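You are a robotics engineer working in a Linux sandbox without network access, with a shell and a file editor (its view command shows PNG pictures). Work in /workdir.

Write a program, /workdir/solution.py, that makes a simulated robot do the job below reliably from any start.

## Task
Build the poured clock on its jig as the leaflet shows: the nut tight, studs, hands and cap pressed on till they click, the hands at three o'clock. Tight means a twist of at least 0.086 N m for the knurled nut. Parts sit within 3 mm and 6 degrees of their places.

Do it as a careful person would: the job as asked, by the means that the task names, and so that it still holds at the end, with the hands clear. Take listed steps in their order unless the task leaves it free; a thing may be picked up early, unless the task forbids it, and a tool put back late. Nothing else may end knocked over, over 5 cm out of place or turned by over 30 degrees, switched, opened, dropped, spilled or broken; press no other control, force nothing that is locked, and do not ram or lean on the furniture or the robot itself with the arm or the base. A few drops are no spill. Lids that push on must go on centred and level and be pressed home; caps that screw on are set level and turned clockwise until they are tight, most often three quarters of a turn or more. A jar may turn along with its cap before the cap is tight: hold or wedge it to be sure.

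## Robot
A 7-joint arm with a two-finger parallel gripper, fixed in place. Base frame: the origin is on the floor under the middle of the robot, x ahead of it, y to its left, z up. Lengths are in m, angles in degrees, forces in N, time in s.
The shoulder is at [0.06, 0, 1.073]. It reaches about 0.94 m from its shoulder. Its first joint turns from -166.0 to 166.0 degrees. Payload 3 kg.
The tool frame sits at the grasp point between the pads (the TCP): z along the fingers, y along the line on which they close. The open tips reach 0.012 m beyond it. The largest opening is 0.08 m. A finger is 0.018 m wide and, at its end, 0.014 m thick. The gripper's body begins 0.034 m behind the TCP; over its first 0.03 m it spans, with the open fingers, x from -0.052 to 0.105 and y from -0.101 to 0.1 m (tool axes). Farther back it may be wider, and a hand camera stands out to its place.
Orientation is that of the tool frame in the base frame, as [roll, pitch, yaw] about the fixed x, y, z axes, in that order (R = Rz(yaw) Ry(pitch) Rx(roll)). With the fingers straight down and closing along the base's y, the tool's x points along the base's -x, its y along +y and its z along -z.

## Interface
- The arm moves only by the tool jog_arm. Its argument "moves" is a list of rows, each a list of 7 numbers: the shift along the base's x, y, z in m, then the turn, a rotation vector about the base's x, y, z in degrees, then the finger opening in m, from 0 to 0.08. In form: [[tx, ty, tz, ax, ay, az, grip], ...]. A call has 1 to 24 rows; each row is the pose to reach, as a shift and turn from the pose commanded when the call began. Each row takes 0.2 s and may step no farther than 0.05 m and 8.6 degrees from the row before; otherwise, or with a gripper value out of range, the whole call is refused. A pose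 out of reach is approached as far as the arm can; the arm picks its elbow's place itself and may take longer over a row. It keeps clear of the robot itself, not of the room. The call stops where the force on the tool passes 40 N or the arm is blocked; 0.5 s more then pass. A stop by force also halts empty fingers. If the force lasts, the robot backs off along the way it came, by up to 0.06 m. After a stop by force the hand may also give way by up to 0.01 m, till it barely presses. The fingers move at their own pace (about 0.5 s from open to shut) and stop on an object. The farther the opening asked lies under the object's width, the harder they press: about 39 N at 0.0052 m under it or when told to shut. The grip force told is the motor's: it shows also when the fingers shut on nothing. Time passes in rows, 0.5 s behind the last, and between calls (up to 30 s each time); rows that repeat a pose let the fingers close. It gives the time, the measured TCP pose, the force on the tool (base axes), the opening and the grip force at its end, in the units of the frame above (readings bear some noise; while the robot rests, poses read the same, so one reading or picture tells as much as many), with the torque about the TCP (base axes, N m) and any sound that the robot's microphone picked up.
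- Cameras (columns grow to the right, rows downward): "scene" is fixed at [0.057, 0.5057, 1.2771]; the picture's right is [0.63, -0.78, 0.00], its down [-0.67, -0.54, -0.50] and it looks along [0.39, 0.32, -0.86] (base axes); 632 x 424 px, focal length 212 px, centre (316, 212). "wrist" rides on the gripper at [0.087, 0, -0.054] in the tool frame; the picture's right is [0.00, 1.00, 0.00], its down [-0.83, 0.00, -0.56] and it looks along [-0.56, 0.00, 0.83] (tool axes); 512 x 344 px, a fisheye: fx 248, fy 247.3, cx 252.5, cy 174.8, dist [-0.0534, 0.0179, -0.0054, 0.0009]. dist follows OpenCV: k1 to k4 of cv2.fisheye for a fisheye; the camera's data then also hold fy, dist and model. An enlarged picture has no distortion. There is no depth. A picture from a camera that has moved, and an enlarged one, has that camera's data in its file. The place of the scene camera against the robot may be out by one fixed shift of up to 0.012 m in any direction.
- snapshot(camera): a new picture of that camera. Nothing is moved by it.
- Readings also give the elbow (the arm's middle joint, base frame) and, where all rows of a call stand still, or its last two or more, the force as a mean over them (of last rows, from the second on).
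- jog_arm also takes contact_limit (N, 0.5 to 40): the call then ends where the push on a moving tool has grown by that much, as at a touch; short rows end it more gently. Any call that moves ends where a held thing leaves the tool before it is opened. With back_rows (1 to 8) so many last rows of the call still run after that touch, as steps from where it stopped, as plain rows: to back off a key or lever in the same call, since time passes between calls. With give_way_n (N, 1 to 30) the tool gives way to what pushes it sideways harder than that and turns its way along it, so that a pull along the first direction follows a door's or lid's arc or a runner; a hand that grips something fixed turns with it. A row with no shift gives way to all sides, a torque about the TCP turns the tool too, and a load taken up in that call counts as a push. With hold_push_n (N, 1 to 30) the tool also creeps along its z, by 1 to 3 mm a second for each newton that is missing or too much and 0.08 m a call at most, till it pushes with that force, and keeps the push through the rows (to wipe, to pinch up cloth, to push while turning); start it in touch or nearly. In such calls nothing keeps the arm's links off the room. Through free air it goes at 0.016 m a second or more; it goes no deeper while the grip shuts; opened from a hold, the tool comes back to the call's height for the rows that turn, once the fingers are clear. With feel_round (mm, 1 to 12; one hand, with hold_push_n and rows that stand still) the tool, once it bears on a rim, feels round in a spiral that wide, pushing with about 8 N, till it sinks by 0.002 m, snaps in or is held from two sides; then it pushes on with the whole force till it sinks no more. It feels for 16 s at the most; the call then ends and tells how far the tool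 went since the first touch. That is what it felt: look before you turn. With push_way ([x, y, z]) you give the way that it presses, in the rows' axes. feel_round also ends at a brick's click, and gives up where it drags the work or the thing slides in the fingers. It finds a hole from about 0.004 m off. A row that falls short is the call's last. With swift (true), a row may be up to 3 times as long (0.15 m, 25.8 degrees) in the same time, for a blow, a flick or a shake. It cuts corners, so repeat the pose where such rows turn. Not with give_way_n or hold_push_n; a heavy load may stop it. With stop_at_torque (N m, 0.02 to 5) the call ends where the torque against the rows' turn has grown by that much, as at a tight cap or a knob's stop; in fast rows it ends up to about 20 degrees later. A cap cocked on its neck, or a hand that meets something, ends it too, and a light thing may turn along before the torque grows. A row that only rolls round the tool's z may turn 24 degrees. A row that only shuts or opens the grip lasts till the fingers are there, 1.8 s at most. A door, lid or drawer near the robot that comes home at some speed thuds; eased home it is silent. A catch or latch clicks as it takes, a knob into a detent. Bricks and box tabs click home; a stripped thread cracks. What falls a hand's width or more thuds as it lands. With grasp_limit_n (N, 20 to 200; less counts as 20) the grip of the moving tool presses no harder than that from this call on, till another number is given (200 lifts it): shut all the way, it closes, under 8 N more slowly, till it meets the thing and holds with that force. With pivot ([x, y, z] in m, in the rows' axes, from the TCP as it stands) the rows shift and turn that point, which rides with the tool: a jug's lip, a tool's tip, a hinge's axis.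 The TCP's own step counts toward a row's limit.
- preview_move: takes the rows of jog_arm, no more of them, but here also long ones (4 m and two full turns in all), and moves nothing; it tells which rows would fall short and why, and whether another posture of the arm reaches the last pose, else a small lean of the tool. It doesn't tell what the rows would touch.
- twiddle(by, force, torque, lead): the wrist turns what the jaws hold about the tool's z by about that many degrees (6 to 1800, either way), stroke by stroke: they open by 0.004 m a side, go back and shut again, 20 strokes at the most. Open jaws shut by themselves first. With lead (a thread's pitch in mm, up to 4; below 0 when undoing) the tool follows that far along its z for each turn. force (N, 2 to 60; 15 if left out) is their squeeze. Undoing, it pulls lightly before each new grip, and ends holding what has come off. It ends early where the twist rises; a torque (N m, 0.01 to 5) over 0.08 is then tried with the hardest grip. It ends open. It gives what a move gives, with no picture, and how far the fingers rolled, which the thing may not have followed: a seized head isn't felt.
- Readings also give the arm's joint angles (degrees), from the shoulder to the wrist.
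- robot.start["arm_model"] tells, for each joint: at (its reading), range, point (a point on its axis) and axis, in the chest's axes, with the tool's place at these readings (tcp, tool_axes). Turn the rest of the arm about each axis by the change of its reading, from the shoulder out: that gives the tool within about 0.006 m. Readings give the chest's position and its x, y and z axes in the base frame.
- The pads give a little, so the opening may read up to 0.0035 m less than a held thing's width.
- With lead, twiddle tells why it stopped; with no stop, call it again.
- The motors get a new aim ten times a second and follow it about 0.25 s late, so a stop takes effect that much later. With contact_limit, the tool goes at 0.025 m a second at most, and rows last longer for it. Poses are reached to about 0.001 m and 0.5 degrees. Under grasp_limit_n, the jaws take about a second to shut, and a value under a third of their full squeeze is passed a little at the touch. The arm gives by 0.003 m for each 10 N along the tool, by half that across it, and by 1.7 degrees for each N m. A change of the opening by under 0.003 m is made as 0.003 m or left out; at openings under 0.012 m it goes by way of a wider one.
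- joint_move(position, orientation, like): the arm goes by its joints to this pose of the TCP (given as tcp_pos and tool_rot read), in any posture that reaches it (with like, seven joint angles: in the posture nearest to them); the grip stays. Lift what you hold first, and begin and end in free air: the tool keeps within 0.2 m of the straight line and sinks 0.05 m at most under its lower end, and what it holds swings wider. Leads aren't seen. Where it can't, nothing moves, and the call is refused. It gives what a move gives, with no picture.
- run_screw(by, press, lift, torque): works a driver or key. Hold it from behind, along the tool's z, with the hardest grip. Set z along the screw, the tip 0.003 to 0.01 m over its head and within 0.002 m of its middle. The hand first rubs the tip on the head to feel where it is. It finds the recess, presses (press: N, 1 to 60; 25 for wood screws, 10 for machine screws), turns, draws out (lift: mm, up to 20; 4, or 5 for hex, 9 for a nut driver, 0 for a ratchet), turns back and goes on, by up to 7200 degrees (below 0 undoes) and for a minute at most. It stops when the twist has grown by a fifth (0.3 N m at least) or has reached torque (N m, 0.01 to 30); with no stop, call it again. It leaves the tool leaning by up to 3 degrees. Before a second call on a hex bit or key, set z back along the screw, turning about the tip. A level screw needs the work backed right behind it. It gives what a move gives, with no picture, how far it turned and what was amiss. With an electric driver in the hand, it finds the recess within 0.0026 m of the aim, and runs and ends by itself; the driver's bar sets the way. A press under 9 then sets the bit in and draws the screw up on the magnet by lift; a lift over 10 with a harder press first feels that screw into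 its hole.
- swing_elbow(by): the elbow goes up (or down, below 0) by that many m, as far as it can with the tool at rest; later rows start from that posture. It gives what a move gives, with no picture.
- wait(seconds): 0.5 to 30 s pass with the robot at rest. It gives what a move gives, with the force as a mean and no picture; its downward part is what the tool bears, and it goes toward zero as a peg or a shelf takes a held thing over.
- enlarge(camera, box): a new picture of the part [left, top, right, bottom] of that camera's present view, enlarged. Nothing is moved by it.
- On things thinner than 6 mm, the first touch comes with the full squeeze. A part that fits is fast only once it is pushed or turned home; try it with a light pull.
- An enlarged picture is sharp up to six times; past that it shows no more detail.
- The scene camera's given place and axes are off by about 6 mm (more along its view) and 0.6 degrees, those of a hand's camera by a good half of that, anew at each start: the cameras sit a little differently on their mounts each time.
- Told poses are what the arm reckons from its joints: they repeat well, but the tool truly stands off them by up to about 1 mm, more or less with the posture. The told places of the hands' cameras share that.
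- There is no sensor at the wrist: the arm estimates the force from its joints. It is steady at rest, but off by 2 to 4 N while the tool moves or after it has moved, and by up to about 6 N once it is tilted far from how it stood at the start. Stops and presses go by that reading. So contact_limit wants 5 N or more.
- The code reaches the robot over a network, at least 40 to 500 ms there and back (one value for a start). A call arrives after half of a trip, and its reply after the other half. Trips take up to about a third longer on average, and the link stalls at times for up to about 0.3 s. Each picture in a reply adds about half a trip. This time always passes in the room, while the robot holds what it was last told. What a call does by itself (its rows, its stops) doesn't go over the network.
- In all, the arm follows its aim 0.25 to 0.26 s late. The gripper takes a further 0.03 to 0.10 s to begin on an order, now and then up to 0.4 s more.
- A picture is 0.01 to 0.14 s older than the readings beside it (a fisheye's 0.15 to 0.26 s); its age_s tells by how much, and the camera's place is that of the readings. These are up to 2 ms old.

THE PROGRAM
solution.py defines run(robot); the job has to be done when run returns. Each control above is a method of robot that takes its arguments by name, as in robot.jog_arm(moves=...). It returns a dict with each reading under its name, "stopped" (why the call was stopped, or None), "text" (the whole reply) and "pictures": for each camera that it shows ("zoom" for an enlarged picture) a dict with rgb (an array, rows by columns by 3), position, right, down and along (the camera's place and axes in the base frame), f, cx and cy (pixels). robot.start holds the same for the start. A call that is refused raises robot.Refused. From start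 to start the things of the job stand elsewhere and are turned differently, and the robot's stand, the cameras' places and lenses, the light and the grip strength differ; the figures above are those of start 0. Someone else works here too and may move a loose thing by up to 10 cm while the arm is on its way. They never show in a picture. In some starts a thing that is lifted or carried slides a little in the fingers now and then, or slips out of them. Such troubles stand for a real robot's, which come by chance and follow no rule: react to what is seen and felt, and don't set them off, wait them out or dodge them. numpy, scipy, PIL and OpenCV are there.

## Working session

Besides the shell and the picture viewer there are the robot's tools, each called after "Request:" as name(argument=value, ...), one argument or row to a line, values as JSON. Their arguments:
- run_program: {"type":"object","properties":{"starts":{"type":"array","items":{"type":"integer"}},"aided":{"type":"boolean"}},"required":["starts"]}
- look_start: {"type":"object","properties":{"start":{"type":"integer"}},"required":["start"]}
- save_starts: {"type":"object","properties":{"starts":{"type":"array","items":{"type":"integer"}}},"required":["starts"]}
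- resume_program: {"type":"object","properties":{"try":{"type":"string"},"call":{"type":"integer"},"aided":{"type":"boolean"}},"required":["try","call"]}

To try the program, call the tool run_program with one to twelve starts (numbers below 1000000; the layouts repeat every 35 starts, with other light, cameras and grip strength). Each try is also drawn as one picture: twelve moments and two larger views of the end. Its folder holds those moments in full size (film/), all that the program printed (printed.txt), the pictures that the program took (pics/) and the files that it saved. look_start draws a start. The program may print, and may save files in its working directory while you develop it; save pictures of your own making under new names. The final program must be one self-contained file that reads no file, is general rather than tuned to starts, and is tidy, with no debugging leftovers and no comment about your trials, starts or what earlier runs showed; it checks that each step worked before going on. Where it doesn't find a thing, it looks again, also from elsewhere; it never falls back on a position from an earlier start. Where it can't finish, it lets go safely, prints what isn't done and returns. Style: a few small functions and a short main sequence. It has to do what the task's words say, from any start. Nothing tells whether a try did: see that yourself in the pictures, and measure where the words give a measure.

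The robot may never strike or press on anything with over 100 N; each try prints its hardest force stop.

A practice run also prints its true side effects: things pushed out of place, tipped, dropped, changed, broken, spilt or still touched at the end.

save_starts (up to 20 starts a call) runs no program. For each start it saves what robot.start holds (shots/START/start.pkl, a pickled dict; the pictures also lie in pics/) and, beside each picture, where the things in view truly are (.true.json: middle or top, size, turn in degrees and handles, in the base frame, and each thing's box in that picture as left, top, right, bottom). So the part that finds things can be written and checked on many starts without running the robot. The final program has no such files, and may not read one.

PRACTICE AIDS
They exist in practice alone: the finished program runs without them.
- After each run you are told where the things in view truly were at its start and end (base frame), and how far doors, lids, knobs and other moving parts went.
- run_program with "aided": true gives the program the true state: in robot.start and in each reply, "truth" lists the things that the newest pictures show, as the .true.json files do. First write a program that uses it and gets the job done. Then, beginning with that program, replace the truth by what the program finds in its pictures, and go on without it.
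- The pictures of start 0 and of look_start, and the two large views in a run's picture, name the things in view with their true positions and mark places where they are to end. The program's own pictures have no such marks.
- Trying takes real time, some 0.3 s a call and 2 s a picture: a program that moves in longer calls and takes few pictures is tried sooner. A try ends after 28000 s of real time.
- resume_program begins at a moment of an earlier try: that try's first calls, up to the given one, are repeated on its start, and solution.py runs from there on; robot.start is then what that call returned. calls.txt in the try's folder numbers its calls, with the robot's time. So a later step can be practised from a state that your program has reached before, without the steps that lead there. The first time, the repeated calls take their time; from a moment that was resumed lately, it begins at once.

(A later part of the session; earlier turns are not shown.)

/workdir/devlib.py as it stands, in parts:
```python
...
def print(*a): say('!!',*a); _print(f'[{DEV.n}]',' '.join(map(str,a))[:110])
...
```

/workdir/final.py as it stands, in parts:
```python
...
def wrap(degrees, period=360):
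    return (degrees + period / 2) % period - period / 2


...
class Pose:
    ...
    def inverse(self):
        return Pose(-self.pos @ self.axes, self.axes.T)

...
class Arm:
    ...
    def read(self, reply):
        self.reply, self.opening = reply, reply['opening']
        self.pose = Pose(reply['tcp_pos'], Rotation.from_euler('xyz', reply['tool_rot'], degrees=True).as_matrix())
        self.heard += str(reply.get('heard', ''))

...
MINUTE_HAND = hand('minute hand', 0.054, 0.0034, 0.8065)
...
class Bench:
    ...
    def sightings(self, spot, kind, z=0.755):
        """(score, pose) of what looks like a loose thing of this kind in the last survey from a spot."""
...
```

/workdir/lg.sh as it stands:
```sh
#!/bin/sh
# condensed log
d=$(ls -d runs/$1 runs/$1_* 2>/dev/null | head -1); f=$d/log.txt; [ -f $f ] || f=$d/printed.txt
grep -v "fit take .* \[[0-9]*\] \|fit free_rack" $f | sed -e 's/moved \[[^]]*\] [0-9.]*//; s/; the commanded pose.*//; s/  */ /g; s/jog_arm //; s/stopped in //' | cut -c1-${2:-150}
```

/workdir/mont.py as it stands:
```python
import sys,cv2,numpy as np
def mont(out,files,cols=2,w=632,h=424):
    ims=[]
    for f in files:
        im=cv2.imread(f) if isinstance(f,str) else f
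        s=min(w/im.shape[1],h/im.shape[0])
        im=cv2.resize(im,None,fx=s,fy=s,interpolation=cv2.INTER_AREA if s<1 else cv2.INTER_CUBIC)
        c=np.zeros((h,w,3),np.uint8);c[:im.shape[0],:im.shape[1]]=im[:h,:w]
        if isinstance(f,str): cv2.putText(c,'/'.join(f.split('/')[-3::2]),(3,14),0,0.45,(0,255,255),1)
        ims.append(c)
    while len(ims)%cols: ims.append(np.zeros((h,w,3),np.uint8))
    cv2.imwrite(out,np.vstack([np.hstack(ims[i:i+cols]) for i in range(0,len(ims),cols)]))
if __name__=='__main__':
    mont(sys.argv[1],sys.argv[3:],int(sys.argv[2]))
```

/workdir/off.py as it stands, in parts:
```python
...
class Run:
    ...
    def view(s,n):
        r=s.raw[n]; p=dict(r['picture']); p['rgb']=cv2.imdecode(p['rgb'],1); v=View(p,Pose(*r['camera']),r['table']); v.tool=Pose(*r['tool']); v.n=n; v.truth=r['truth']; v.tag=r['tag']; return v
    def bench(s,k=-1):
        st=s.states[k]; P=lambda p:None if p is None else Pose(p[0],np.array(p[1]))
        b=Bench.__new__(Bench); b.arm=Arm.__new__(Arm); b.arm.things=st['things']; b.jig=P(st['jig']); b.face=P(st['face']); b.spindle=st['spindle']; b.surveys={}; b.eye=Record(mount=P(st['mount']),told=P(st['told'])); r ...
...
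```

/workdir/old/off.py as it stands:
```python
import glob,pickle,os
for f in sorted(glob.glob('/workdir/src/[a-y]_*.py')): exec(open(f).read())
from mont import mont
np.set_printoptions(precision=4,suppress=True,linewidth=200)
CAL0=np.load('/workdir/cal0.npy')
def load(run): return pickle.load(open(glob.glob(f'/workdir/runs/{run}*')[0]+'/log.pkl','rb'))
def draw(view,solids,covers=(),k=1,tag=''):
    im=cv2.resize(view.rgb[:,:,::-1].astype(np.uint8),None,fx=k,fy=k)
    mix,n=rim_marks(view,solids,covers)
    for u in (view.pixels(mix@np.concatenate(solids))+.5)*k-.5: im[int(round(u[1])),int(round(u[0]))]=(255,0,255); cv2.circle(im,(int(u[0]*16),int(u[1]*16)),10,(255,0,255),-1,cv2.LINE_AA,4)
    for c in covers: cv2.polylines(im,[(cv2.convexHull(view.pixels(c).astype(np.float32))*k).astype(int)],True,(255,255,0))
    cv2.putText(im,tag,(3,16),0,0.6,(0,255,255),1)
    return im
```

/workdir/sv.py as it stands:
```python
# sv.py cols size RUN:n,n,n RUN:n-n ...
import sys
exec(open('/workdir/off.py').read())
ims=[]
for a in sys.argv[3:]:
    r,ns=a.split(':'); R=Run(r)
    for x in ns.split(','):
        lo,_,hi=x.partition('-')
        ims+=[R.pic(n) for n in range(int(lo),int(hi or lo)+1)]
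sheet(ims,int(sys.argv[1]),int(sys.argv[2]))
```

```bash
cd /workdir && ./lg.sh 033_start43 200 | grep -A40 "DROP rubber" | grep -v "fit take" | head -50; for s in 47 45 46; do echo "#### $s"; ./lg.sh 033_start$s 200 | grep -A22 "DROP .* hand" | grep -v "fit take" | tail -24; done
```

```text
[164 325] DROP rubber washer at [ 0.242 -0.137 0.791] base [ 0.323 -0.311 0.791]
[167 335] !! put_washer: it is not in the fingers
[169 338] == put_washer rubber washer real 512 cpu 17
[173 347] touch -2.9
[186 367] fit examine rubber washer 0 [63, 64] [ 0.3106 -0.3169 0.7403] yaw 0.2 tilt 0.0 q 1.00 | true [-0.6 0.9 0.7] yaw 55.0 tilt 0 z [0.74, 0.743]
[186 367] grip at [ 0.255 -0.142 0.74 ] yaw -30 lean 0 shift 0 tips -3.0 w 0.028 clear [136. 122. 66. 143. 91.] over -368
[189 375] # [0.3109, -0.3168, 0.7528] F [-0.2, -0.5, 1.4] w 0.0356 row 14: touch
[189 375] !! put_washer: the fingers met something
[191 379] == put_washer rubber washer real 562 cpu 20
[199 389] fit examine rubber washer 0 [68, 69] [ 0.3108 -0.3171 0.7399] yaw -0.3 tilt 0.0 q 1.00 | true [-0.8 1.1 1.1] yaw 55.0 tilt 0 z [0.74, 0.743]
[199 389] grip at [ 0.255 -0.141 0.74 ] yaw 45 lean 0 shift 0 tips -3.0 w 0.028 clear [14. 16. 43. 50. 91.] over -368
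[202 398] # [0.3101, -0.3171, 0.7531] F [-0.5, 0.2, -0.2] w 0.0356 row 13: touch
[202 398] !! put_washer: the fingers met something
[204 401] == put_washer rubber washer real 587 cpu 21
[212 412] fit examine rubber washer 0 [73, 74] [ 0.3105 -0.3169 0.7404] yaw 0.4 tilt 0.0 q 1.00 | true [-0.5 0.9 0.6] yaw 55.0 tilt 0 z [0.74, 0.743]
[212 412] grip at [ 0.255 -0.142 0.74 ] yaw 90 lean 0 shift 0 tips -3.0 w 0.028 clear [ 5. 16. 43. 50. 102.] over -368
[215 423] # [0.3108, -0.317, 0.7529] F [-0.1, -1.4, -0.2] w 0.0356 row 14: touch
[215 423] !! put_washer: the fingers met something
[217 426] == put_washer rubber washer real 619 cpu 22
[225 439] fit examine rubber washer 0 [78, 79] [ 0.3104 -0.3169 0.7404] yaw 0.3 tilt 0.0 q 1.00 | true [-0.4 0.9 0.6] yaw 55.0 tilt 0 z [0.74, 0.743]
[225 439] grip at [ 0.255 -0.142 0.74 ] yaw 0 lean 0 shift 0 tips -3.0 w 0.028 clear [-1. 16. 43. 50. 91.] over -368
[228 447] # [0.3102, -0.3168, 0.7528] F [0.1, -0.2, 0.9] w 0.0356 row 14: touch
[228 447] !! put_washer: the fingers met something
[230 451] !! Stopped at the rubber washer: put_washer failed again and again. Not done: the rubber washer, the face, seating the face, the brass washer, the nut, tightening the nut, finding the holes,
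[232 455] end real 649 cpu 24
#### 47
[506 1085] DROP hour hand at [ 0.056 -0.015 0.837] base [0.301 0.575 0.837]
[509 1094] !! crown: it is not in the fingers
[511 1096] == crown hour hand 3 real 1793 cpu 89
[515 1102] fit on_spindle hour hand [146, 147] [0.2733 0.6251 0.7981] yaw -86.2 tilt 0.1 q 0.22 
[515 1102] fit on_spindle hour hand [146, 147] [0.2733 0.6262 0.8 ] yaw -82.7 tilt 0.2 q 0.27 
[515 1102] fit on_spindle hour hand [146, 147] [0.2714 0.6258 0.7977] yaw -66.3 tilt 0.1 q 0.29 
[515 1102] fit on_spindle hour hand [146, 147] [0.2738 0.6242 0.7998] yaw -66.9 tilt 0.1 q 0.27 
[515 1102] fit on_spindle hour hand [146, 147] [0.2724 0.6248 0.7986] yaw -52.8 tilt 0.1 q 0.27 
[515 1102] fit on_spindle hour hand [146, 147] [0.2722 0.624 0.7994] yaw -46.9 tilt 0.0 q 0.21 
[515 1102] fit on_spindle hour hand [146, 147] [0.2736 0.6243 0.7998] yaw -38.9 tilt 0.0 q 0.16 
[515 1102] fit on_spindle hour hand [146, 147] [0.271 0.6249 0.7986] yaw -30.1 tilt 0.0 q 0.16 
[515 1102] fit on_spindle hour hand [146, 147] [0.274 0.6241 0.8005] yaw -22.3 tilt 0.0 q 0.15 
[515 1102] fit on_spindle hour hand [146, 147] [0.2741 0.6243 0.8005] yaw -13.7 tilt 0.0 q 0.16 
[515 1102] fit on_spindle hour hand [146, 147] [0.2739 0.6251 0.8013] yaw -7.0 tilt 0.1 q 0.16 
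[515 1102] fit on_spindle hour hand [146, 147] [0.2733 0.6256 0.8045] yaw -87.9 tilt 0.2 q 0.30 
[515 1102] fit on_spindle hour hand [146, 147] [0.2727 0.6259 0.8054] yaw -83.6 tilt 0.3 q 0.29 
[515 1102] fit on_spindle hour hand [146, 147] [0.2729 0.6266 0.8047] yaw -71.7 tilt 0.1 q 0.30 
[515 1102] fit on_spindle hour hand [146, 147] [0.2728 0.6264 0.8052] yaw -65.4 tilt 0.2 q 0.29 
[515 1102] fit on_spindle hour hand [146, 147] [0.2727 0.6261 0.8054] yaw -58.2 tilt 0.2 q 0.29 
[515 1102] fit on_spindle hour hand [146, 147] [0.2725 0.6262 0.8055] yaw -49.6 tilt 0.2 q 0.20 
[515 1102] fit on_spindle hour hand [146, 147] [0.2727 0.6263 0.8052] yaw -40.6 tilt 0.1 q 0.19 
[515 1102] fit on_spindle hour hand [146, 147] [0.2725 0.6263 0.8054] yaw -33.5 tilt 0.2 q 0.14 
[515 1102] fit on_spindle hour hand [146, 147] [0.2731 0.6259 0.8058] yaw -22.8 tilt 0.0 q 0.17 
#### 45
[505 1092] DROP hour hand at [ 0.099 -0.017 0.819] base [0.718 0.101 0.819]
[508 1101] !! crown: it is not in the fingers
[510 1104] == crown hour hand 3 real 1764 cpu 89
[514 1109] fit on_spindle hour hand [142, 143] [0.7352 0.1989 0.7977] yaw -135.1 tilt 0.3 q 0.15 
[514 1109] fit on_spindle hour hand [142, 143] [0.7349 0.1999 0.7998] yaw -125.6 tilt 0.0 q 0.24 
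[514 1109] fit on_spindle hour hand [142, 143] [0.7344 0.2002 0.7982] yaw -111.4 tilt 0.2 q 0.28 
[514 1109] fit on_spindle hour hand [142, 143] [0.7354 0.1973 0.8006] yaw -113.1 tilt 0.3 q 0.24 
[514 1109] fit on_spindle hour hand [142, 143] [0.7342 0.1989 0.7994] yaw -98.1 tilt 0.2 q 0.23 
[514 1109] fit on_spindle hour hand [142, 143] [0.7351 0.1976 0.8002] yaw -96.5 tilt 0.0 q 0.21 
[514 1109] fit on_spindle hour hand [142, 143] [0.7344 0.199 0.7992] yaw -82.3 tilt 0.1 q 0.14 
[514 1109] fit on_spindle hour hand [142, 143] [0.7341 0.2003 0.798 ] yaw -75.1 tilt 0.0 q 0.12 
[514 1109] fit on_spindle hour hand [142, 143] [0.735 0.1975 0.8008] yaw -68.2 tilt 0.0 q 0.14 
[514 1109] fit on_spindle hour hand [142, 143] [0.7363 0.1974 0.7997] yaw -59.5 tilt 0.0 q 0.14 
[514 1109] fit on_spindle hour hand [142, 143] [0.7357 0.1975 0.8005] yaw -50.6 tilt 0.0 q 0.11 
[514 1109] fit on_spindle hour hand [142, 143] [0.7358 0.1989 0.8052] yaw -133.1 tilt 0.2 q 0.26 
[514 1109] fit on_spindle hour hand [142, 143] [0.7359 0.1996 0.8044] yaw -129.1 tilt 0.5 q 0.27 
[514 1109] fit on_spindle hour hand [142, 143] [0.736 0.1995 0.8046] yaw -116.6 tilt 0.2 q 0.27 
[514 1109] fit on_spindle hour hand [142, 143] [0.7359 0.1996 0.8053] yaw -110.9 tilt 0.2 q 0.28 
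[514 1109] fit on_spindle hour hand [142, 143] [0.736 0.2002 0.8043] yaw -102.6 tilt 0.2 q 0.24 
[514 1109] fit on_spindle hour hand [142, 143] [0.7355 0.1997 0.8055] yaw -94.7 tilt 0.1 q 0.17 
[514 1109] fit on_spindle hour hand [142, 143] [0.7356 0.1997 0.8053] yaw -87.0 tilt 0.2 q 0.16 
[514 1109] fit on_spindle hour hand [142, 143] [0.7357 0.1996 0.8053] yaw -77.7 tilt 0.1 q 0.13 
[514 1109] fit on_spindle hour hand [142, 143] [0.7358 0.1995 0.8051] yaw -69.1 tilt 0.0 q 0.13 
#### 46
[553 1262] DROP minute hand at [ 0.274 -0.007 0.793] base [0.46 0.357 0.793]
[556 1272] !! crown: it is not in the fingers
[558 1274] == crown minute hand 12 real 2000 cpu 96
[562 1278] fit on_spindle minute hand [154, 155] [0.2715 0.554 0.8015] yaw 3.4 tilt 0.1 q 0.30 
[562 1278] fit on_spindle minute hand [154, 155] [0.2715 0.5539 0.8019] yaw 12.8 tilt 0.1 q 0.26 
[562 1278] fit on_spindle minute hand [154, 155] [0.2715 0.554 0.8017] yaw 19.8 tilt 0.1 q 0.28 
[562 1278] fit on_spindle minute hand [154, 155] [0.2715 0.5538 0.8022] yaw 29.1 tilt 0.3 q 0.27 
[562 1278] fit on_spindle minute hand [154, 155] [0.2714 0.5541 0.8014] yaw 38.0 tilt 0.1 q 0.33 
[562 1278] fit on_spindle minute hand [154, 155] [0.2715 0.5539 0.8015] yaw 44.8 tilt 0.1 q 0.33 
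[562 1278] fit on_spindle minute hand [154, 155] [0.2715 0.5541 0.8012] yaw 49.6 tilt 0.3 q 0.35 
[562 1278] fit on_spindle minute hand [154, 155] [0.2715 0.5538 0.8018] yaw 58.3 tilt 0.2 q 0.29 
[562 1278] fit on_spindle minute hand [154, 155] [0.2714 0.5539 0.8017] yaw 69.2 tilt 0.1 q 0.31 
[562 1278] fit on_spindle minute hand [154, 155] [0.2714 0.5537 0.802 ] yaw 76.3 tilt 0.3 q 0.33 
[562 1278] fit on_spindle minute hand [154, 155] [0.2715 0.5538 0.8017] yaw 81.2 tilt 0.0 q 0.34 
[562 1278] fit on_spindle minute hand [154, 155] [0.2703 0.5538 0.8086] yaw 3.4 tilt 0.1 q 0.22 
[562 1278] fit on_spindle minute hand [154, 155] [0.2702 0.554 0.8086] yaw 13.1 tilt 0.2 q 0.21 
[562 1278] fit on_spindle minute hand [154, 155] [0.2705 0.5533 0.8095] yaw 19.7 tilt 0.1 q 0.19 
[562 1278] fit on_spindle minute hand [154, 155] [0.2708 0.5536 0.809 ] yaw 29.8 tilt 0.1 q 0.15 
[562 1278] fit on_spindle minute hand [154, 155] [0.2709 0.554 0.8074] yaw 37.4 tilt 0.1 q 0.25 
[562 1278] fit on_spindle minute hand [154, 155] [0.2706 0.5534 0.8091] yaw 43.9 tilt 0.1 q 0.18 
[562 1278] fit on_spindle minute hand [154, 155] [0.2707 0.5539 0.8077] yaw 48.7 tilt 0.2 q 0.24 
[562 1278] fit on_spindle minute hand [154, 155] [0.2702 0.554 0.8089] yaw 58.3 tilt 0.2 q 0.23 
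[562 1278] fit on_spindle minute hand [154, 155] [0.27 0.5539 0.8098] yaw 67.1 tilt 0.0 q 0.23 
```

```bash
cd /workdir && python3 sv.py 4 400 033_start51:50,52 && cp pics/m.png pics/m1.png
```

```text
(no output)
```

```bash
cd /workdir && sed -i 's/grep -v "fit take .\* \\\[\[0-9\]\*\\\] \\|fit free_rack"/grep -v "fit take .* \\[[0-9]*\\] \\|fit free_rack\\|fit on_spindle"/' lg.sh && cat lg.sh; for s in 47 45 46; do echo "#### $s"; ./lg.sh 033_start$s 200 | grep -A40 "DROP .* hand" | grep -v "fit take\|==\|on_spindle" | tail -18; done
```

```text
#!/bin/sh
# condensed log
d=$(ls -d runs/$1 runs/$1_* 2>/dev/null | head -1); f=$d/log.txt; [ -f $f ] || f=$d/printed.txt
grep -v "fit take .* \[[0-9]*\] \|fit free_rack\|fit on_spindle" $f | sed -e 's/moved \[[^]]*\] [0-9.]*//; s/; the commanded pose.*//; s/  */ /g; s/jog_arm //; s/stopped in //' | cut -c1-${2:-150}
#### 47
[536 1145] # [0.3099, 0.562, 0.8072] F [-0.9, 0.0, -0.1] w 0.023 row 9: touch
[536 1145] !! crown: the fingers met something
[552 1171] fit examine hour hand 0 [163, 164] [0.306 0.5658 0.7881] yaw -45.9 tilt 0.0 q 0.93 | true [ 12. -11.8 -0.1] yaw -45.0 tilt 0 z [0.785, 0.791]
[552 1171] fit examine white stud 90 [163, 164] [0.3064 0.5667 0.7904] yaw -119.9 tilt 0.0 q 0.60 | true [-19.4 1.3 -4.4] yaw 55.0 tilt 0 z [0.778, 0.795]
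[552 1171] grip at [ 0.067 -0.018 0.788] yaw 89 lean 0 shift -5 tips -2.5 w 0.014 clear [-5. 10. 37. 24. 82.] over -173
[555 1180] # [0.3102, 0.5626, 0.807] F [0.0, -0.4, 0.6] w 0.0219 row 10: touch
[555 1180] !! crown: the fingers met something
[569 1204] fit examine hour hand 0 [170, 171] [0.3062 0.5661 0.7874] yaw -45.8 tilt 0.0 q 0.94 | true [ 11.8 -12.1 0.6] yaw -45.0 tilt 0 z [0.785, 0.791]
[569 1204] grip at [ 0.067 -0.018 0.787] yaw 89 lean 0 shift -5 tips -2.5 w 0.014 clear [-5. 10. 37. 23. 81.] over -173
[572 1214] # [0.3098, 0.5634, 0.8068] F [-0.7, 1.4, 0.2] w 0.0219 row 10: touch
[572 1214] !! crown: the fingers met something
[586 1239] fit examine hour hand 0 [177, 178] [0.3059 0.566 0.7883] yaw -45.9 tilt 0.0 q 0.94 | true [ 12.1 -12. -0.3] yaw -45.0 tilt 0 z [0.785, 0.791]
[586 1239] fit examine minute hand 0 [177, 178] [0.3059 0.5656 0.7893] yaw -47.6 tilt 0.0 q 0.56 
[586 1239] grip at [ 0.066 -0.018 0.788] yaw 89 lean 0 shift -5 tips -2.5 w 0.014 clear [-5. 10. 37. 24. 82.] over -173
[589 1248] # [0.3105, 0.5626, 0.807] F [0.1, 0.5, 1.4] w 0.0219 row 10: touch
[589 1248] !! crown: the fingers met something
[591 1251] !! Stopped at the hour hand: crown failed again and again. Not done: the hour hand, the minute hand, the cap
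[593 1255] end real 2063 cpu 134
#### 45
[545 1171] fit examine minute hand 0 [155, 156] [0.6958 0.073 0.7436] yaw 22.9 tilt 0.0 q 0.65 
[545 1171] grip at [ 0.127 -0.038 0.743] yaw -158 lean 0 shift 0 tips -2.5 w 0.014 clear [-6. 2. 1. 9. 36.] over -141
[549 1185] # [0.6965, 0.0733, 0.766] F [-0.2, -1.1, 2.3] w 0.0219 row 9: touch
[549 1185] !! crown: the fingers met something
[564 1214] fit examine white stud 0 [162, 163] [0.6942 0.0731 0.7483] yaw 0.0 tilt 0.0 q 0.62 
[564 1214] fit examine hour hand 0 [162, 163] [0.6959 0.0731 0.7429] yaw 21.4 tilt 0.0 q 0.96 | true [16.1 5.9 0.1] yaw 22.0 tilt 0 z [0.74, 0.746]
[564 1214] fit examine minute hand 0 [162, 163] [0.6958 0.0731 0.7439] yaw 23.1 tilt 0.0 q 0.64 
[564 1214] grip at [ 0.127 -0.038 0.743] yaw -158 lean 0 shift 0 tips -2.5 w 0.014 clear [-5. 2. 1. 9. 36.] over -141
[568 1227] # [0.6956, 0.0732, 0.7662] F [-2.3, -0.3, 1.2] w 0.0219 row 9: touch
[568 1227] !! crown: the fingers met something
[583 1256] fit examine white stud 0 [169, 170] [0.694 0.073 0.7484] yaw 0.0 tilt 0.0 q 0.62 
[583 1256] fit examine hour hand 0 [169, 170] [0.6957 0.073 0.744 ] yaw 22.2 tilt 0.0 q 0.90 | true [16.3 6. -1. ] yaw 22.0 tilt 0 z [0.74, 0.746]
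[583 1256] fit examine minute hand 0 [169, 170] [0.6956 0.0729 0.7446] yaw 23.0 tilt 0.0 q 0.65 
[583 1256] grip at [ 0.127 -0.039 0.744] yaw -158 lean 0 shift 0 tips -2.5 w 0.014 clear [-5. 3. 1. 10. 37.] over -142
[587 1270] # [0.6957, 0.0735, 0.7661] F [0.7, 0.2, 0.0] w 0.0219 row 9: touch
[587 1270] !! crown: the fingers met something
[589 1273] !! Stopped at the hour hand: crown failed again and again. Not done: the hour hand, the minute hand, the cap
[591 1277] end real 2056 cpu 133
#### 46
[593 1332] fit examine white stud 0 [168, 169] [0.4533 0.3646 0.7604] yaw -0.5 tilt 32.3 q 0.66 
[593 1332] fit examine hour hand 0 [168, 169] [0.4531 0.3646 0.7576] yaw 47.8 tilt 0.0 q 0.78 
[593 1332] fit examine minute hand 0 [168, 169] [0.4534 0.3647 0.7562] yaw 48.5 tilt 0.0 q 0.96 
[593 1332] fit examine white stud 90 [168, 169] [0.4537 0.3638 0.7585] yaw 60.3 tilt 0.0 q 0.58 
[593 1332] grip at [ 0.263 -0.006 0.756] yaw 4 lean 0 shift 0 tips -2.5 w 0.014 clear [-6. 10. 37. 44. 81.] over -246
[596 1340] # [0.4531, 0.3655, 0.7756] F [2.2, 0.0, 0.8] w 0.0221 row 11: touch
[596 1340] !! crown: the fingers met something
[610 1363] fit examine white stud 0 [175, 176] [0.4529 0.365 0.7606] yaw -0.7 tilt 31.9 q 0.69 
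[610 1363] fit examine hour hand 0 [175, 176] [0.4528 0.3649 0.7581] yaw 47.6 tilt 0.0 q 0.77 
[610 1363] fit examine minute hand 0 [175, 176] [0.453 0.3649 0.7573] yaw 48.3 tilt 0.0 q 0.97 
[610 1363] grip at [ 0.263 -0.006 0.757] yaw 3 lean 0 shift 0 tips -2.5 w 0.014 clear [-6. 11. 38. 45. 82.] over -246
[613 1372] # [0.453, 0.3652, 0.7757] F [2.5, 0.6, 1.2] w 0.0221 row 10: touch
[613 1372] !! crown: the fingers met something
[627 1393] fit examine white stud 0 [182, 183] [0.4525 0.3648 0.7604] yaw 4.0 tilt 31.5 q 0.67 
[627 1393] fit examine hour hand 0 [182, 183] [0.4528 0.3649 0.7578] yaw 47.9 tilt 0.0 q 0.77 
[627 1393] fit examine minute hand 0 [182, 183] [0.4531 0.3648 0.757 ] yaw 48.2 tilt 0.0 q 0.97 
[627 1393] grip at [ 0.263 -0.006 0.757] yaw 3 lean 0 shift 0 tips -2.5 w 0.014 clear [-6. 11. 38. 45. 82.] over -246
[630 1401] # [0.4531, 0.3645, 0.7755] F [2.0, 1.2, 0.3] w 0.0221 row 11: touch
```

View /workdir/pics/m1.png

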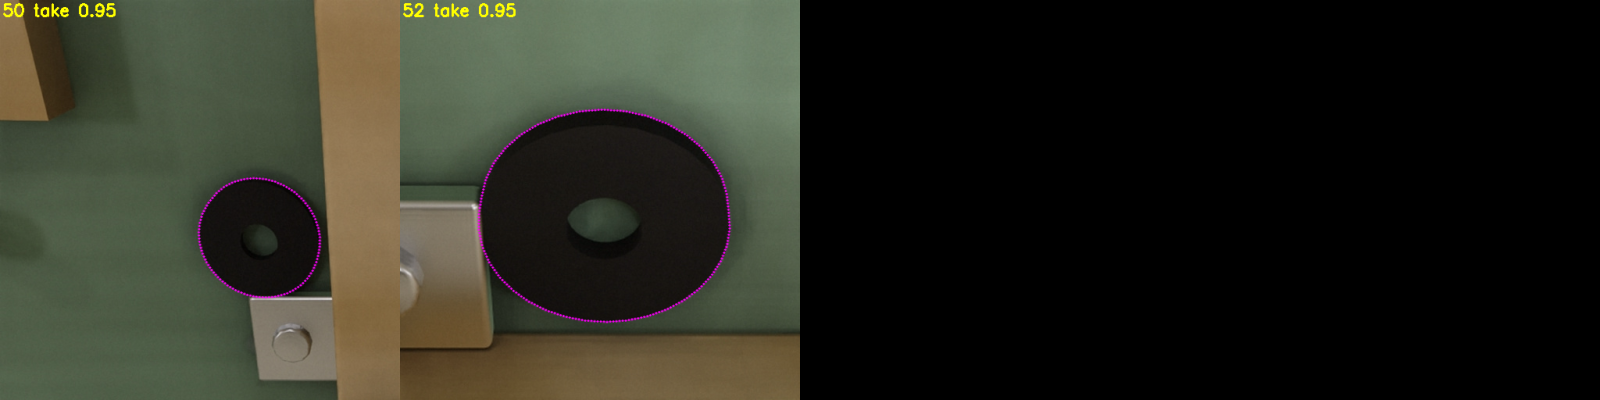

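```bash
cd /workdir && for s in 42 37; do echo "#### $s"; ./lg.sh 033_start$s 170 | grep -A30 "DROP minute" | grep -v "fit take\|==\|on_spindle" | head -14; done; for s in 50 54; do echo "#### $s"; ./lg.sh 033_start$s 210 | grep -A44 "DROP nut" | grep -v "fit take \|on_spindle" | head -34; done
```

```text
#### 42
[751 1512] DROP minute hand at [-0.001 0.001 0.842] base [0.686 0.151 0.842]
[754 1522] !! crown: it is not in the fingers
[766 1533] fit examine hour hand 0 [217, 218] [0.6857 0.1513 0.7985] yaw -92.5 tilt 0.0 q 0.81 | true [ -0.7 -17.3 1.5] yaw -92.0 tilt 0 z [0.796, 0.803]
[812 1597] fit examine white stud 0 [240, 241] [ 0.8228 -0.0064 0.753 ] yaw 0.0 tilt 0.0 q 1.00 | true [ 0.2 0.4 -5. ] yaw -12.0 tilt 0 z [0.74, 0.756]
[812 1597] fit examine white stud 57 [240, 241] [ 0.8216 -0.0066 0.7548] yaw 10.1 tilt 0.0 q 0.63 | true [ 1.4 0.6 -6.8] yaw -12.0 tilt 0 z [0.74, 0.756]
[816 1603] fit examine white stud 0 [242, 243] [0.7893 0.0028 0.752 ] yaw 0.1 tilt 0.0 q 1.00 | true [-0.3 0.2 -4. ] yaw 177.0 tilt 0 z [0.74, 0.756]
[902 1722] !! crown: no minute hand was found
[907 1727] !! crown: (skipped search)
[912 1732] !! crown: (skipped search)
[917 1737] !! crown: (skipped search)
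[918 1740] !! GAVE UP crown failed again and again
[924 1746] fit examine cap 0 [294, 295] [ 0.6879 -0.2402 0.7609] yaw -0.0 tilt 0.0 q 0.99 | true [0.1 0.2 2.1] yaw 99.0 tilt 0 z [0.757, 0.768]
[924 1746] grip at [0.39 0.004 0.761] yaw -45 lean 0 shift 0 tips -2.0 w 0.012 clear [111. 103. 64. 86. 73.] over -113
[929 1758] DROP cap at [0.072 0.002 0.817] base [0.686 0.078 0.817]
#### 37
[520 1062] DROP minute hand at [ 0.243 -0.04 0.793] base [0.643 0.007 0.793]
[523 1071] !! crown: it is not in the fingers
[535 1083] fit examine hour hand 0 [151, 152] [0.6856 0.2493 0.7984] yaw -93.3 tilt 0.0 q 0.96 | true [ -0.6 -16.3 1.6] yaw -93.0 tilt 0 z [0.796, 0.803]
[623 1210] !! crown: no minute hand was found
[628 1215] !! crown: (skipped search)
[633 1222] !! crown: (skipped search)
[638 1227] !! crown: (skipped search)
[639 1230] !! GAVE UP crown failed again and again
[645 1236] fit examine cap 0 [204, 205] [ 0.5438 -0.1286 0.762 ] yaw 0.0 tilt 0.0 q 1.00 | true [0.2 0.6 1. ] yaw 88.0 tilt 0 z [0.757, 0.768]
[645 1236] grip at [ 0.379 -0.139 0.762] yaw -30 lean 0 shift 0 tips -2.0 w 0.012 clear [231. 225. 194. 201. 174.] over -282
[650 1249] DROP cap at [ 0.312 -0.114 0.795] base [ 0.569 -0.061 0.795]
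[653 1258] !! crown: it is not in the fingers
[664 1268] fit examine nut 0 [210, 211] [0.6854 0.249 0.7919] yaw 0.1 tilt 0.0 q 0.81 | true [ 0.6 0. -1.9] yaw -26.0 tilt 0 z [0.786, 0.794]
[670 1278] fit examine cap 0 [213, 214] [ 0.5631 -0.0778 0.7528] yaw 0.1 tilt 0.0 q 0.99 | true [-0.1 0.8 1.2] yaw 95.0 tilt 0 z [0.748, 0.759]
#### 50
[176 340] DROP nut at [-0. 0. 0.842] base [0.166 0.591 0.842]
[179 350] !! start_nut: it is not in the fingers
[181 353] == start_nut real 494 cpu 21
[187 360] fit examine brass washer 0 [56, 57] [0.1658 0.5905 0.7871] yaw 0.1 tilt 0.0 q 0.95 | true [ 0.2 0.5 -1.1] yaw -127.0 tilt 0 z [0.785, 0.787]
[209 394] fit examine gold stud 0 [67, 68] [0.2635 0.4748 0.7586] yaw -0.1 tilt 0.0 q 1.00 | true [-0.5 0.2 -3.6] yaw 135.0 tilt 0 z [0.747, 0.763]
[233 430] fit examine gold stud 0 [79, 80] [0.3336 0.4046 0.7585] yaw -0.2 tilt 0.0 q 1.00 | true [-0.6 0.4 -3.5] yaw 135.0 tilt 0 z [0.747, 0.763]
[239 439] fit examine cap 0 [82, 83] [0.3873 0.2452 0.7615] yaw -0.0 tilt 0.0 q 0.97 
[243 448] !! start_nut: no nut was found
[244 450] == start_nut real 636 cpu 35
[244 450] !! start_nut: (skipped search)
[245 452] == start_nut real 638 cpu 35
[245 452] !! start_nut: (skipped search)
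[246 454] == start_nut real 639 cpu 35
[246 454] !! start_nut: (skipped search)
[247 455] !! Stopped at the nut: start_nut failed again and again. Not done: the nut, tightening the nut, finding the holes, the stud at 12, the stud at 3, the stud at 1, the stud at 4, the stud at 8, the stud 
[248 457] end real 642 cpu 35
#### 54
[192 327] DROP nut at [ 0.248 -0.023 0.793] base [0.431 0.434 0.793]
[195 336] !! start_nut: it is not in the fingers
[197 338] == start_nut real 526 cpu 24
[203 344] fit examine brass washer 0 [66, 67] [0.2721 0.6257 0.7865] yaw -0.0 tilt 0.0 q 0.95 | true [-0.1 0.3 -0.5] yaw 173.0 tilt 0 z [0.785, 0.787]
[209 352] fit examine nut 0 [69, 70] [0.4695 0.4241 0.7443] yaw 0.0 tilt 0.0 q 0.93 | true [ 0.5 -0.1 -0.3] yaw 53.0 tilt 180 z [0.74, 0.748]
[209 352] grip at [ 0.282 -0.002 0.744] yaw 105 lean 0 shift 0 tips -3.0 w 0.0218 clear [ 3. 7. 34. 41. 87.] over -191
[216 370] fit take_aim nut [72] [0.2723 0.6255 0.8353] yaw -104.6 tilt 0.6 q 0.97 | true [-0.3 0.5 0.7] yaw -51.0 tilt 179 z [0.831, 0.84]
[216 370] held [0.4673 0.0609 9.186 ] w 0.0209 40.0 aim-pose [-0.2516 -0.1284 -0.2278] [71, 36, 1, 101, -1, 42, 26]
[218 374] lowered: tool-goal [0.2115 0.5252 0.0178] F [1.5, 1.6, -0.3]
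[219 376] == tighten_nut real 581 cpu 28
[224 424] # twiddle [0.2731, 0.6242, 0.8015] F [0.9, 1.2, -0.1] w 0.0329 {'fingers rolled': 720.0, 'strokes': 5}
[228 479] # twiddle [0.2731, 0.625, 0.8026] F [2.7, 1.3, -0.9] w 0.0317 {'fingers rolled': 720.0, 'strokes': 6}
[232 522] # twiddle [0.2717, 0.6245, 0.8014] F [0.6, 1.6, 0.3] w 0.0329 {'fingers rolled': 720.0, 'strokes': 5}
[236 577] # twiddle [0.272, 0.6245, 0.801] F [1.4, 1.3, -0.1] w 0.0317 {'fingers rolled': 720.0, 'strokes': 6}
[240 620] # twiddle [0.2724, 0.624, 0.8013] F [1.3, 1.1, -0.6] w 0.034 {'fingers rolled': 720.0, 'strokes': 5}
[242 626] !! tighten_nut: it does not get tight
[244 629] == tighten_nut real 1220 cpu 29
[248 674] # twiddle [0.2719, 0.6243, 0.8023] F [0.7, 0.2, -1.2] w 0.0329 {'fingers rolled': 720.0, 'strokes': 5}
[252 729] # twiddle [0.2728, 0.6255, 0.8011] F [1.0, 0.3, 0.0] w 0.0317 {'fingers rolled': 720.0, 'strokes': 6}
[256 772] # twiddle [0.2726, 0.6246, 0.8029] F [0.0, 1.2, -1.1] w 0.034 {'fingers rolled': 720.0, 'strokes': 5}
[260 827] # twiddle [0.2719, 0.6251, 0.8025] F [1.5, 1.5, 0.0] w 0.0317 {'fingers rolled': 720.0, 'strokes': 6}
[264 871] # twiddle [0.2726, 0.6247, 0.8008] F [1.9, 1.7, 0.4] w 0.0329 {'fingers rolled': 720.0, 'strokes': 5}
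[266 877] !! tighten_nut: it does not get tight
[268 879] == tighten_nut real 1855 cpu 29
[272 924] # twiddle [0.2729, 0.6246, 0.8013] F [1.0, 0.6, 0.1] w 0.0329 {'fingers rolled': 720.0, 'strokes': 5}
[276 979] # twiddle [0.2726, 0.6252, 0.8015] F [0.7, 1.3, -0.5] w 0.0317 {'fingers rolled': 720.0, 'strokes': 6}
[280 1022] # twiddle [0.271, 0.625, 0.8018] F [1.8, 1.2, -0.3] w 0.0329 {'fingers rolled': 720.0, 'strokes': 5}
[284 1078] # twiddle [0.2721, 0.6247, 0.8015] F [0.7, 0.6, -0.2] w 0.0317 {'fingers rolled': 720.0, 'strokes': 6}
[288 1122] # twiddle [0.2723, 0.6248, 0.8016] F [1.6, 1.6, 0.8] w 0.0329 {'fingers rolled': 720.0, 'strokes': 5}
[290 1127] !! tighten_nut: it does not get tight
[292 1130] == tighten_nut real 2631 cpu 30
[296 1176] # twiddle [0.2724, 0.6259, 0.8014] F [0.5, 1.9, 0.8] w 0.0329 {'fingers rolled': 720.0, 'strokes': 5}
[300 1230] # twiddle [0.2723, 0.6249, 0.8013] F [0.2, 1.5, -0.3] w 0.0317 {'fingers rolled': 720.0, 'strokes': 6}
[304 1273] # twiddle [0.272, 0.6246, 0.8015] F [0.9, 0.6, -1.3] w 0.0329 {'fingers rolled': 720.0, 'strokes': 5}
```

```bash
cd /workdir && python3 sv.py 4 400 033_start42:216-218 033_start37:150,153,154 033_start50:55-57 033_start54:69,72 033_start47:163 033_start45:162 033_start46:168
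```

```text
(no output)
```

View /workdir/pics/m.png

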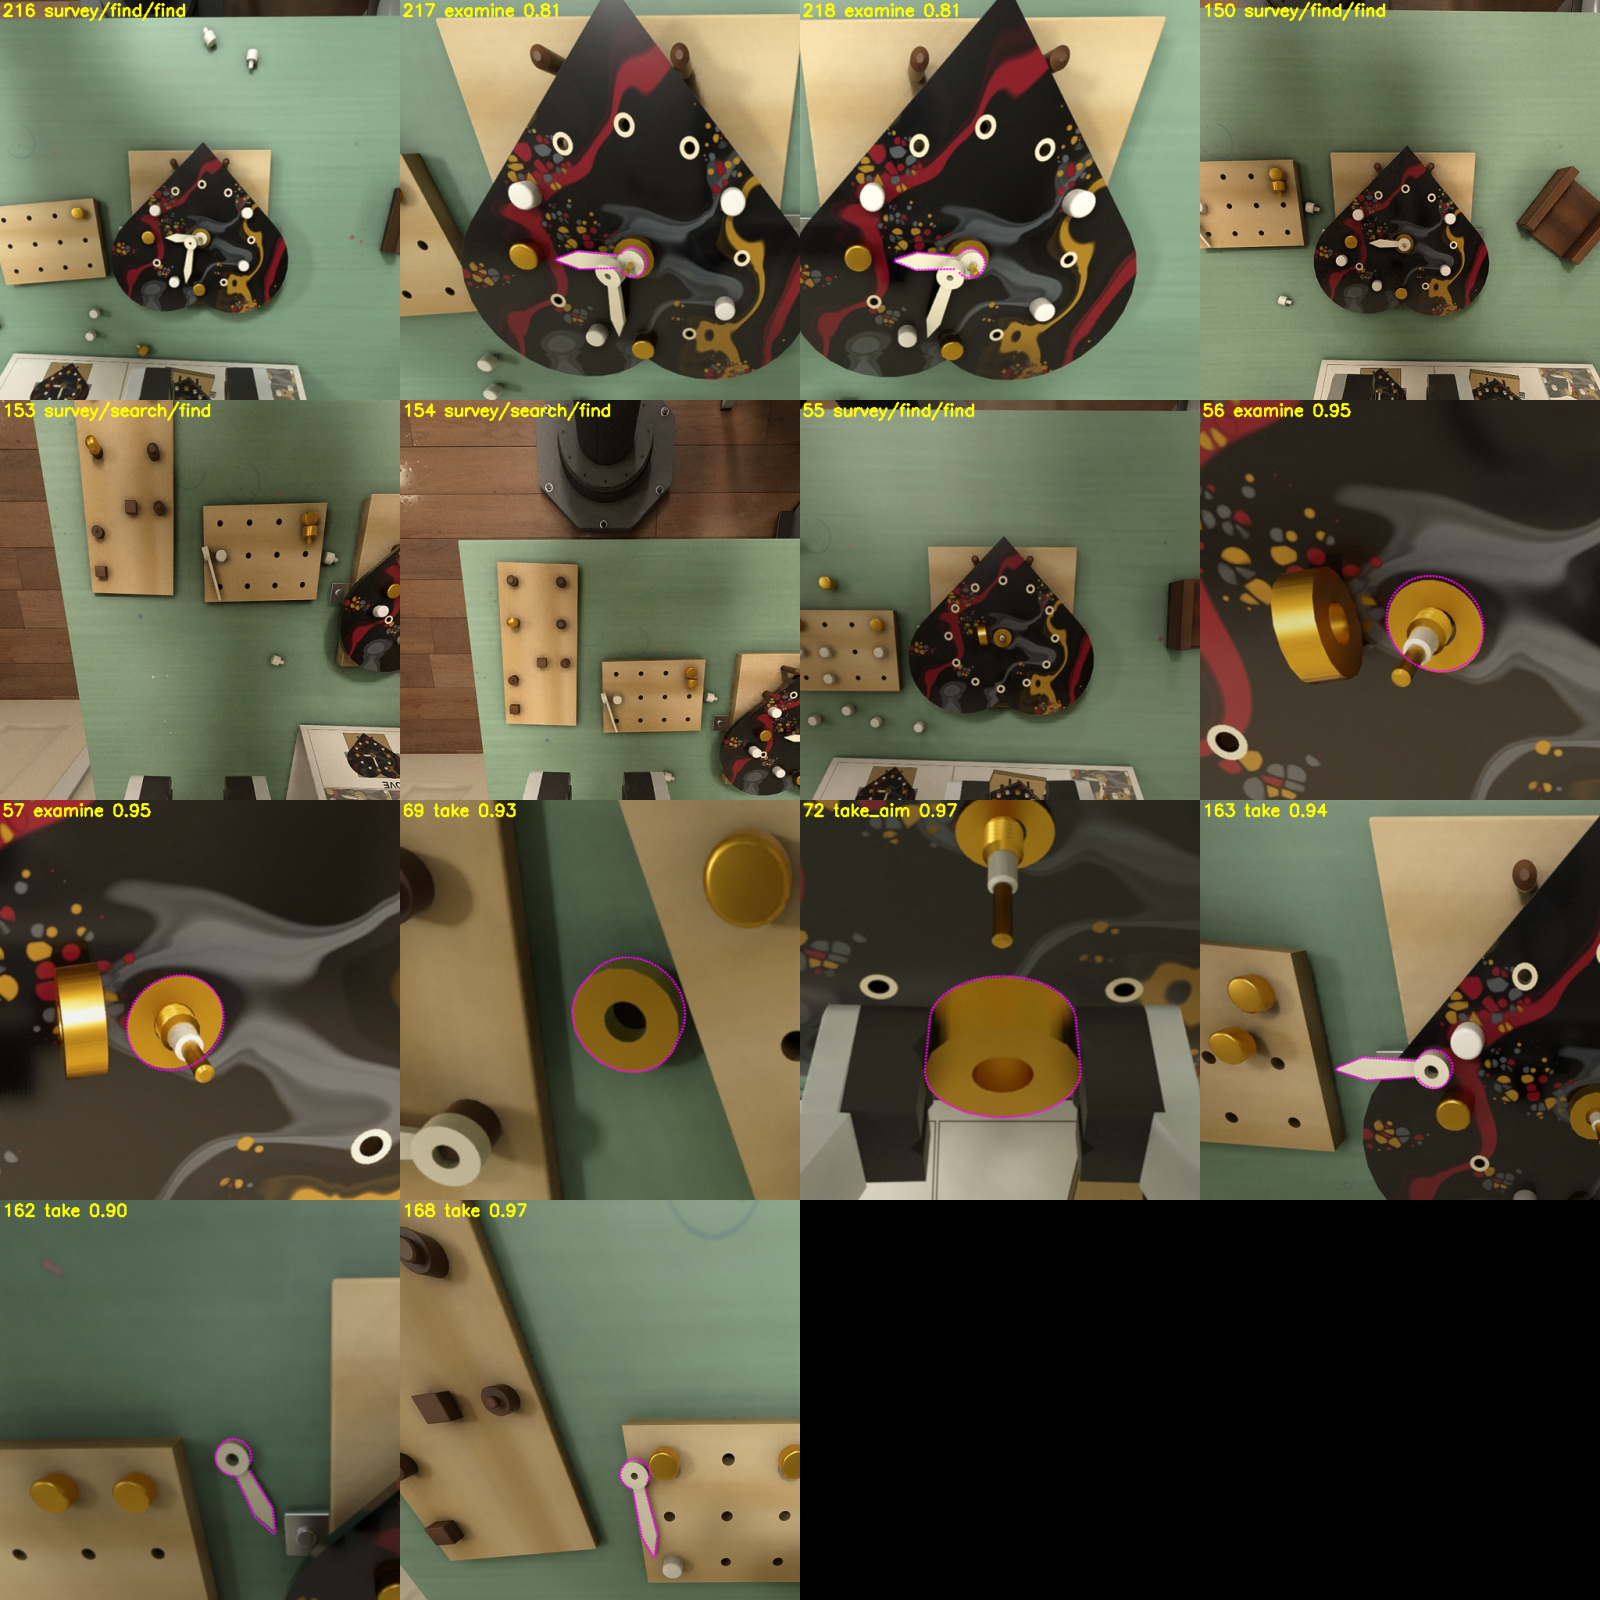

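```bash
cd /workdir && cat > t42.py <<'E'
exec(open('/workdir/off.py').read())
R=Run('033_start42')
k=[i for i,s in enumerate(R.states) if s['call']<=760][-1]
b=R.bench(k); b.fitted=R.states[k]['fitted']
for n in range(216,236):
    v=R.view(n); print(n,v.tag,R.raw[n]['call'],np.round(b.jig.inverse()@v.camera.pos,3))
    if 'survey' in v.tag:
        spot=tuple((b.jig.inverse()@v.camera.pos)[:2]+[0,0.019]); b.surveys[spot]=v
        print('    ',[(round(float(s),2),np.round(b.jig.inverse()@p.pos,3),round(wrap(p.yaw-b.jig.yaw))) for s,p in b.sightings(spot,MINUTE_HAND)[:4]])
print([ (x['name'],np.round(b.jig.inverse()@np.array(x['centre']),3),x['yaw'],x['tilt'],x['foot_top_z']) for x in R.view(217).truth if 'hand' in x['name']])
E
python3 t42.py
```

```text
216 survey/find/find 762 [-0.001 -0.018  1.115]
     [(0.53, array([0.012, 0.007, 0.788]), 84), (0.44, array([0.017, 0.06 , 0.788]), -96), (0.37, array([0.041, 0.002, 0.788]), -174), (0.29, array([-0.065,  0.021,  0.788]), -18)]
217 examine/find/find 764 [-0.041 -0.054  0.957]
218 examine/find/find 766 [ 0.039 -0.054  0.957]
219 survey/search/find 768 [0.264 0.004 1.111]
     []
220 survey/search/find 770 [ 0.216 -0.042  1.115]
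     [(0.28, array([0.148, 0.103, 0.755]), 78)]
221 survey/search/find 772 [-0.001 -0.018  1.115]
     [(0.51, array([0.012, 0.009, 0.788]), 84), (0.41, array([0.017, 0.061, 0.788]), -96), (0.31, array([0.037, 0.003, 0.788]), -174), (0.29, array([0.155, 0.138, 0.755]), -102)]
222 survey/search/find 774 [-0.052 -0.201  1.115]
     [(0.42, array([ 0.103, -0.243,  0.755]), 0), (0.42, array([ 0.101, -0.243,  0.755]), 0), (0.36, array([ 0.087, -0.323,  0.755]), -90), (0.33, array([-0.027, -0.287,  0.755]), 42)]
223 survey/search/find 776 [ 0.27  -0.139  1.115]
     [(0.38, array([ 0.271, -0.262,  0.755]), -48), (0.36, array([ 0.309, -0.24 ,  0.755]), -180)]
224 survey/search/find 778 [-0.25  -0.139  1.114]
     [(0.37, array([-0.085, -0.254,  0.755]), -42), (0.37, array([-0.365, -0.234,  0.755]), -42), (0.34, array([-0.393, -0.234,  0.755]), -138), (0.34, array([-0.333, -0.252,  0.755]), -78)]
225 survey/search/find 780 [-0.    -0.139  1.116]
     [(0.37, array([0.036, 0.006, 0.788]), -174), (0.37, array([ 0.086, -0.259,  0.755]), -42), (0.33, array([-0.064,  0.02 ,  0.788]), -18), (0.25, array([-0.104,  0.002,  0.788]), -54)]
226 survey/search/find 782 [ 0.039 -0.003  1.111]
     [(0.41, array([0.015, 0.058, 0.788]), -96), (0.39, array([0.037, 0.002, 0.788]), -180), (0.29, array([0.147, 0.104, 0.755]), 78), (0.27, array([0.155, 0.138, 0.755]), -108)]
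227 survey/search/find 784 [0.155 0.004 1.113]
     [(0.39, array([0.013, 0.05 , 0.788]), -102), (0.35, array([ 0.033, -0.005,  0.788]), 168), (0.27, array([0.123, 0.023, 0.755]), -132), (0.27, array([0.147, 0.103, 0.755]), 72)]
228 survey/search/find 786 [ 0.05  -0.051  1.115]
     [(0.38, array([0.041, 0.001, 0.788]), -180), (0.37, array([0.014, 0.048, 0.788]), -96), (0.31, array([0.146, 0.102, 0.755]), 72), (0.26, array([ 0.08 , -0.042,  0.755]), 60)]
229 survey/search/find 788 [0.008 0.005 1.111]
     [(0.56, array([0.012, 0.008, 0.788]), 84), (0.5, array([0.017, 0.057, 0.788]), -96), (0.36, array([0.048, 0.   , 0.788]), -180), (0.27, array([0.156, 0.138, 0.755]), -102)]
230 examine/find/find 790 [-0.028 -0.047  0.938]
231 examine/find/find 792 [ 0.052 -0.047  0.938]
232 survey/search/find 794 [0.01  0.005 1.111]
     [(0.48, array([0.01 , 0.003, 0.788]), 84), (0.45, array([0.016, 0.055, 0.788]), -96), (0.36, array([ 0.038, -0.005,  0.788]), 168), (0.3, array([-0.064,  0.022,  0.788]), -18)]
233 survey/search/find 796 [ 0.001 -0.02   1.115]
     [(0.52, array([0.012, 0.008, 0.788]), 84), (0.44, array([0.017, 0.059, 0.788]), -96), (0.36, array([0.041, 0.003, 0.788]), -174), (0.31, array([-0.065,  0.022,  0.788]), -18)]
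234 survey/search/find 798 [-0.205 -0.053  1.101]
     []
235 survey/search/find 800 [0.008 0.004 1.111]
     [(0.52, array([0.012, 0.007, 0.788]), 84), (0.44, array([0.017, 0.06 , 0.788]), -96), (0.4, array([0.048, 0.   , 0.788]), -180), (0.26, array([0.146, 0.104, 0.755]), 72)]
[('hour hand', array([ 0.016, -0.   ,  0.8  ]), -92.0, 0, [0.796, 0.803])]
```

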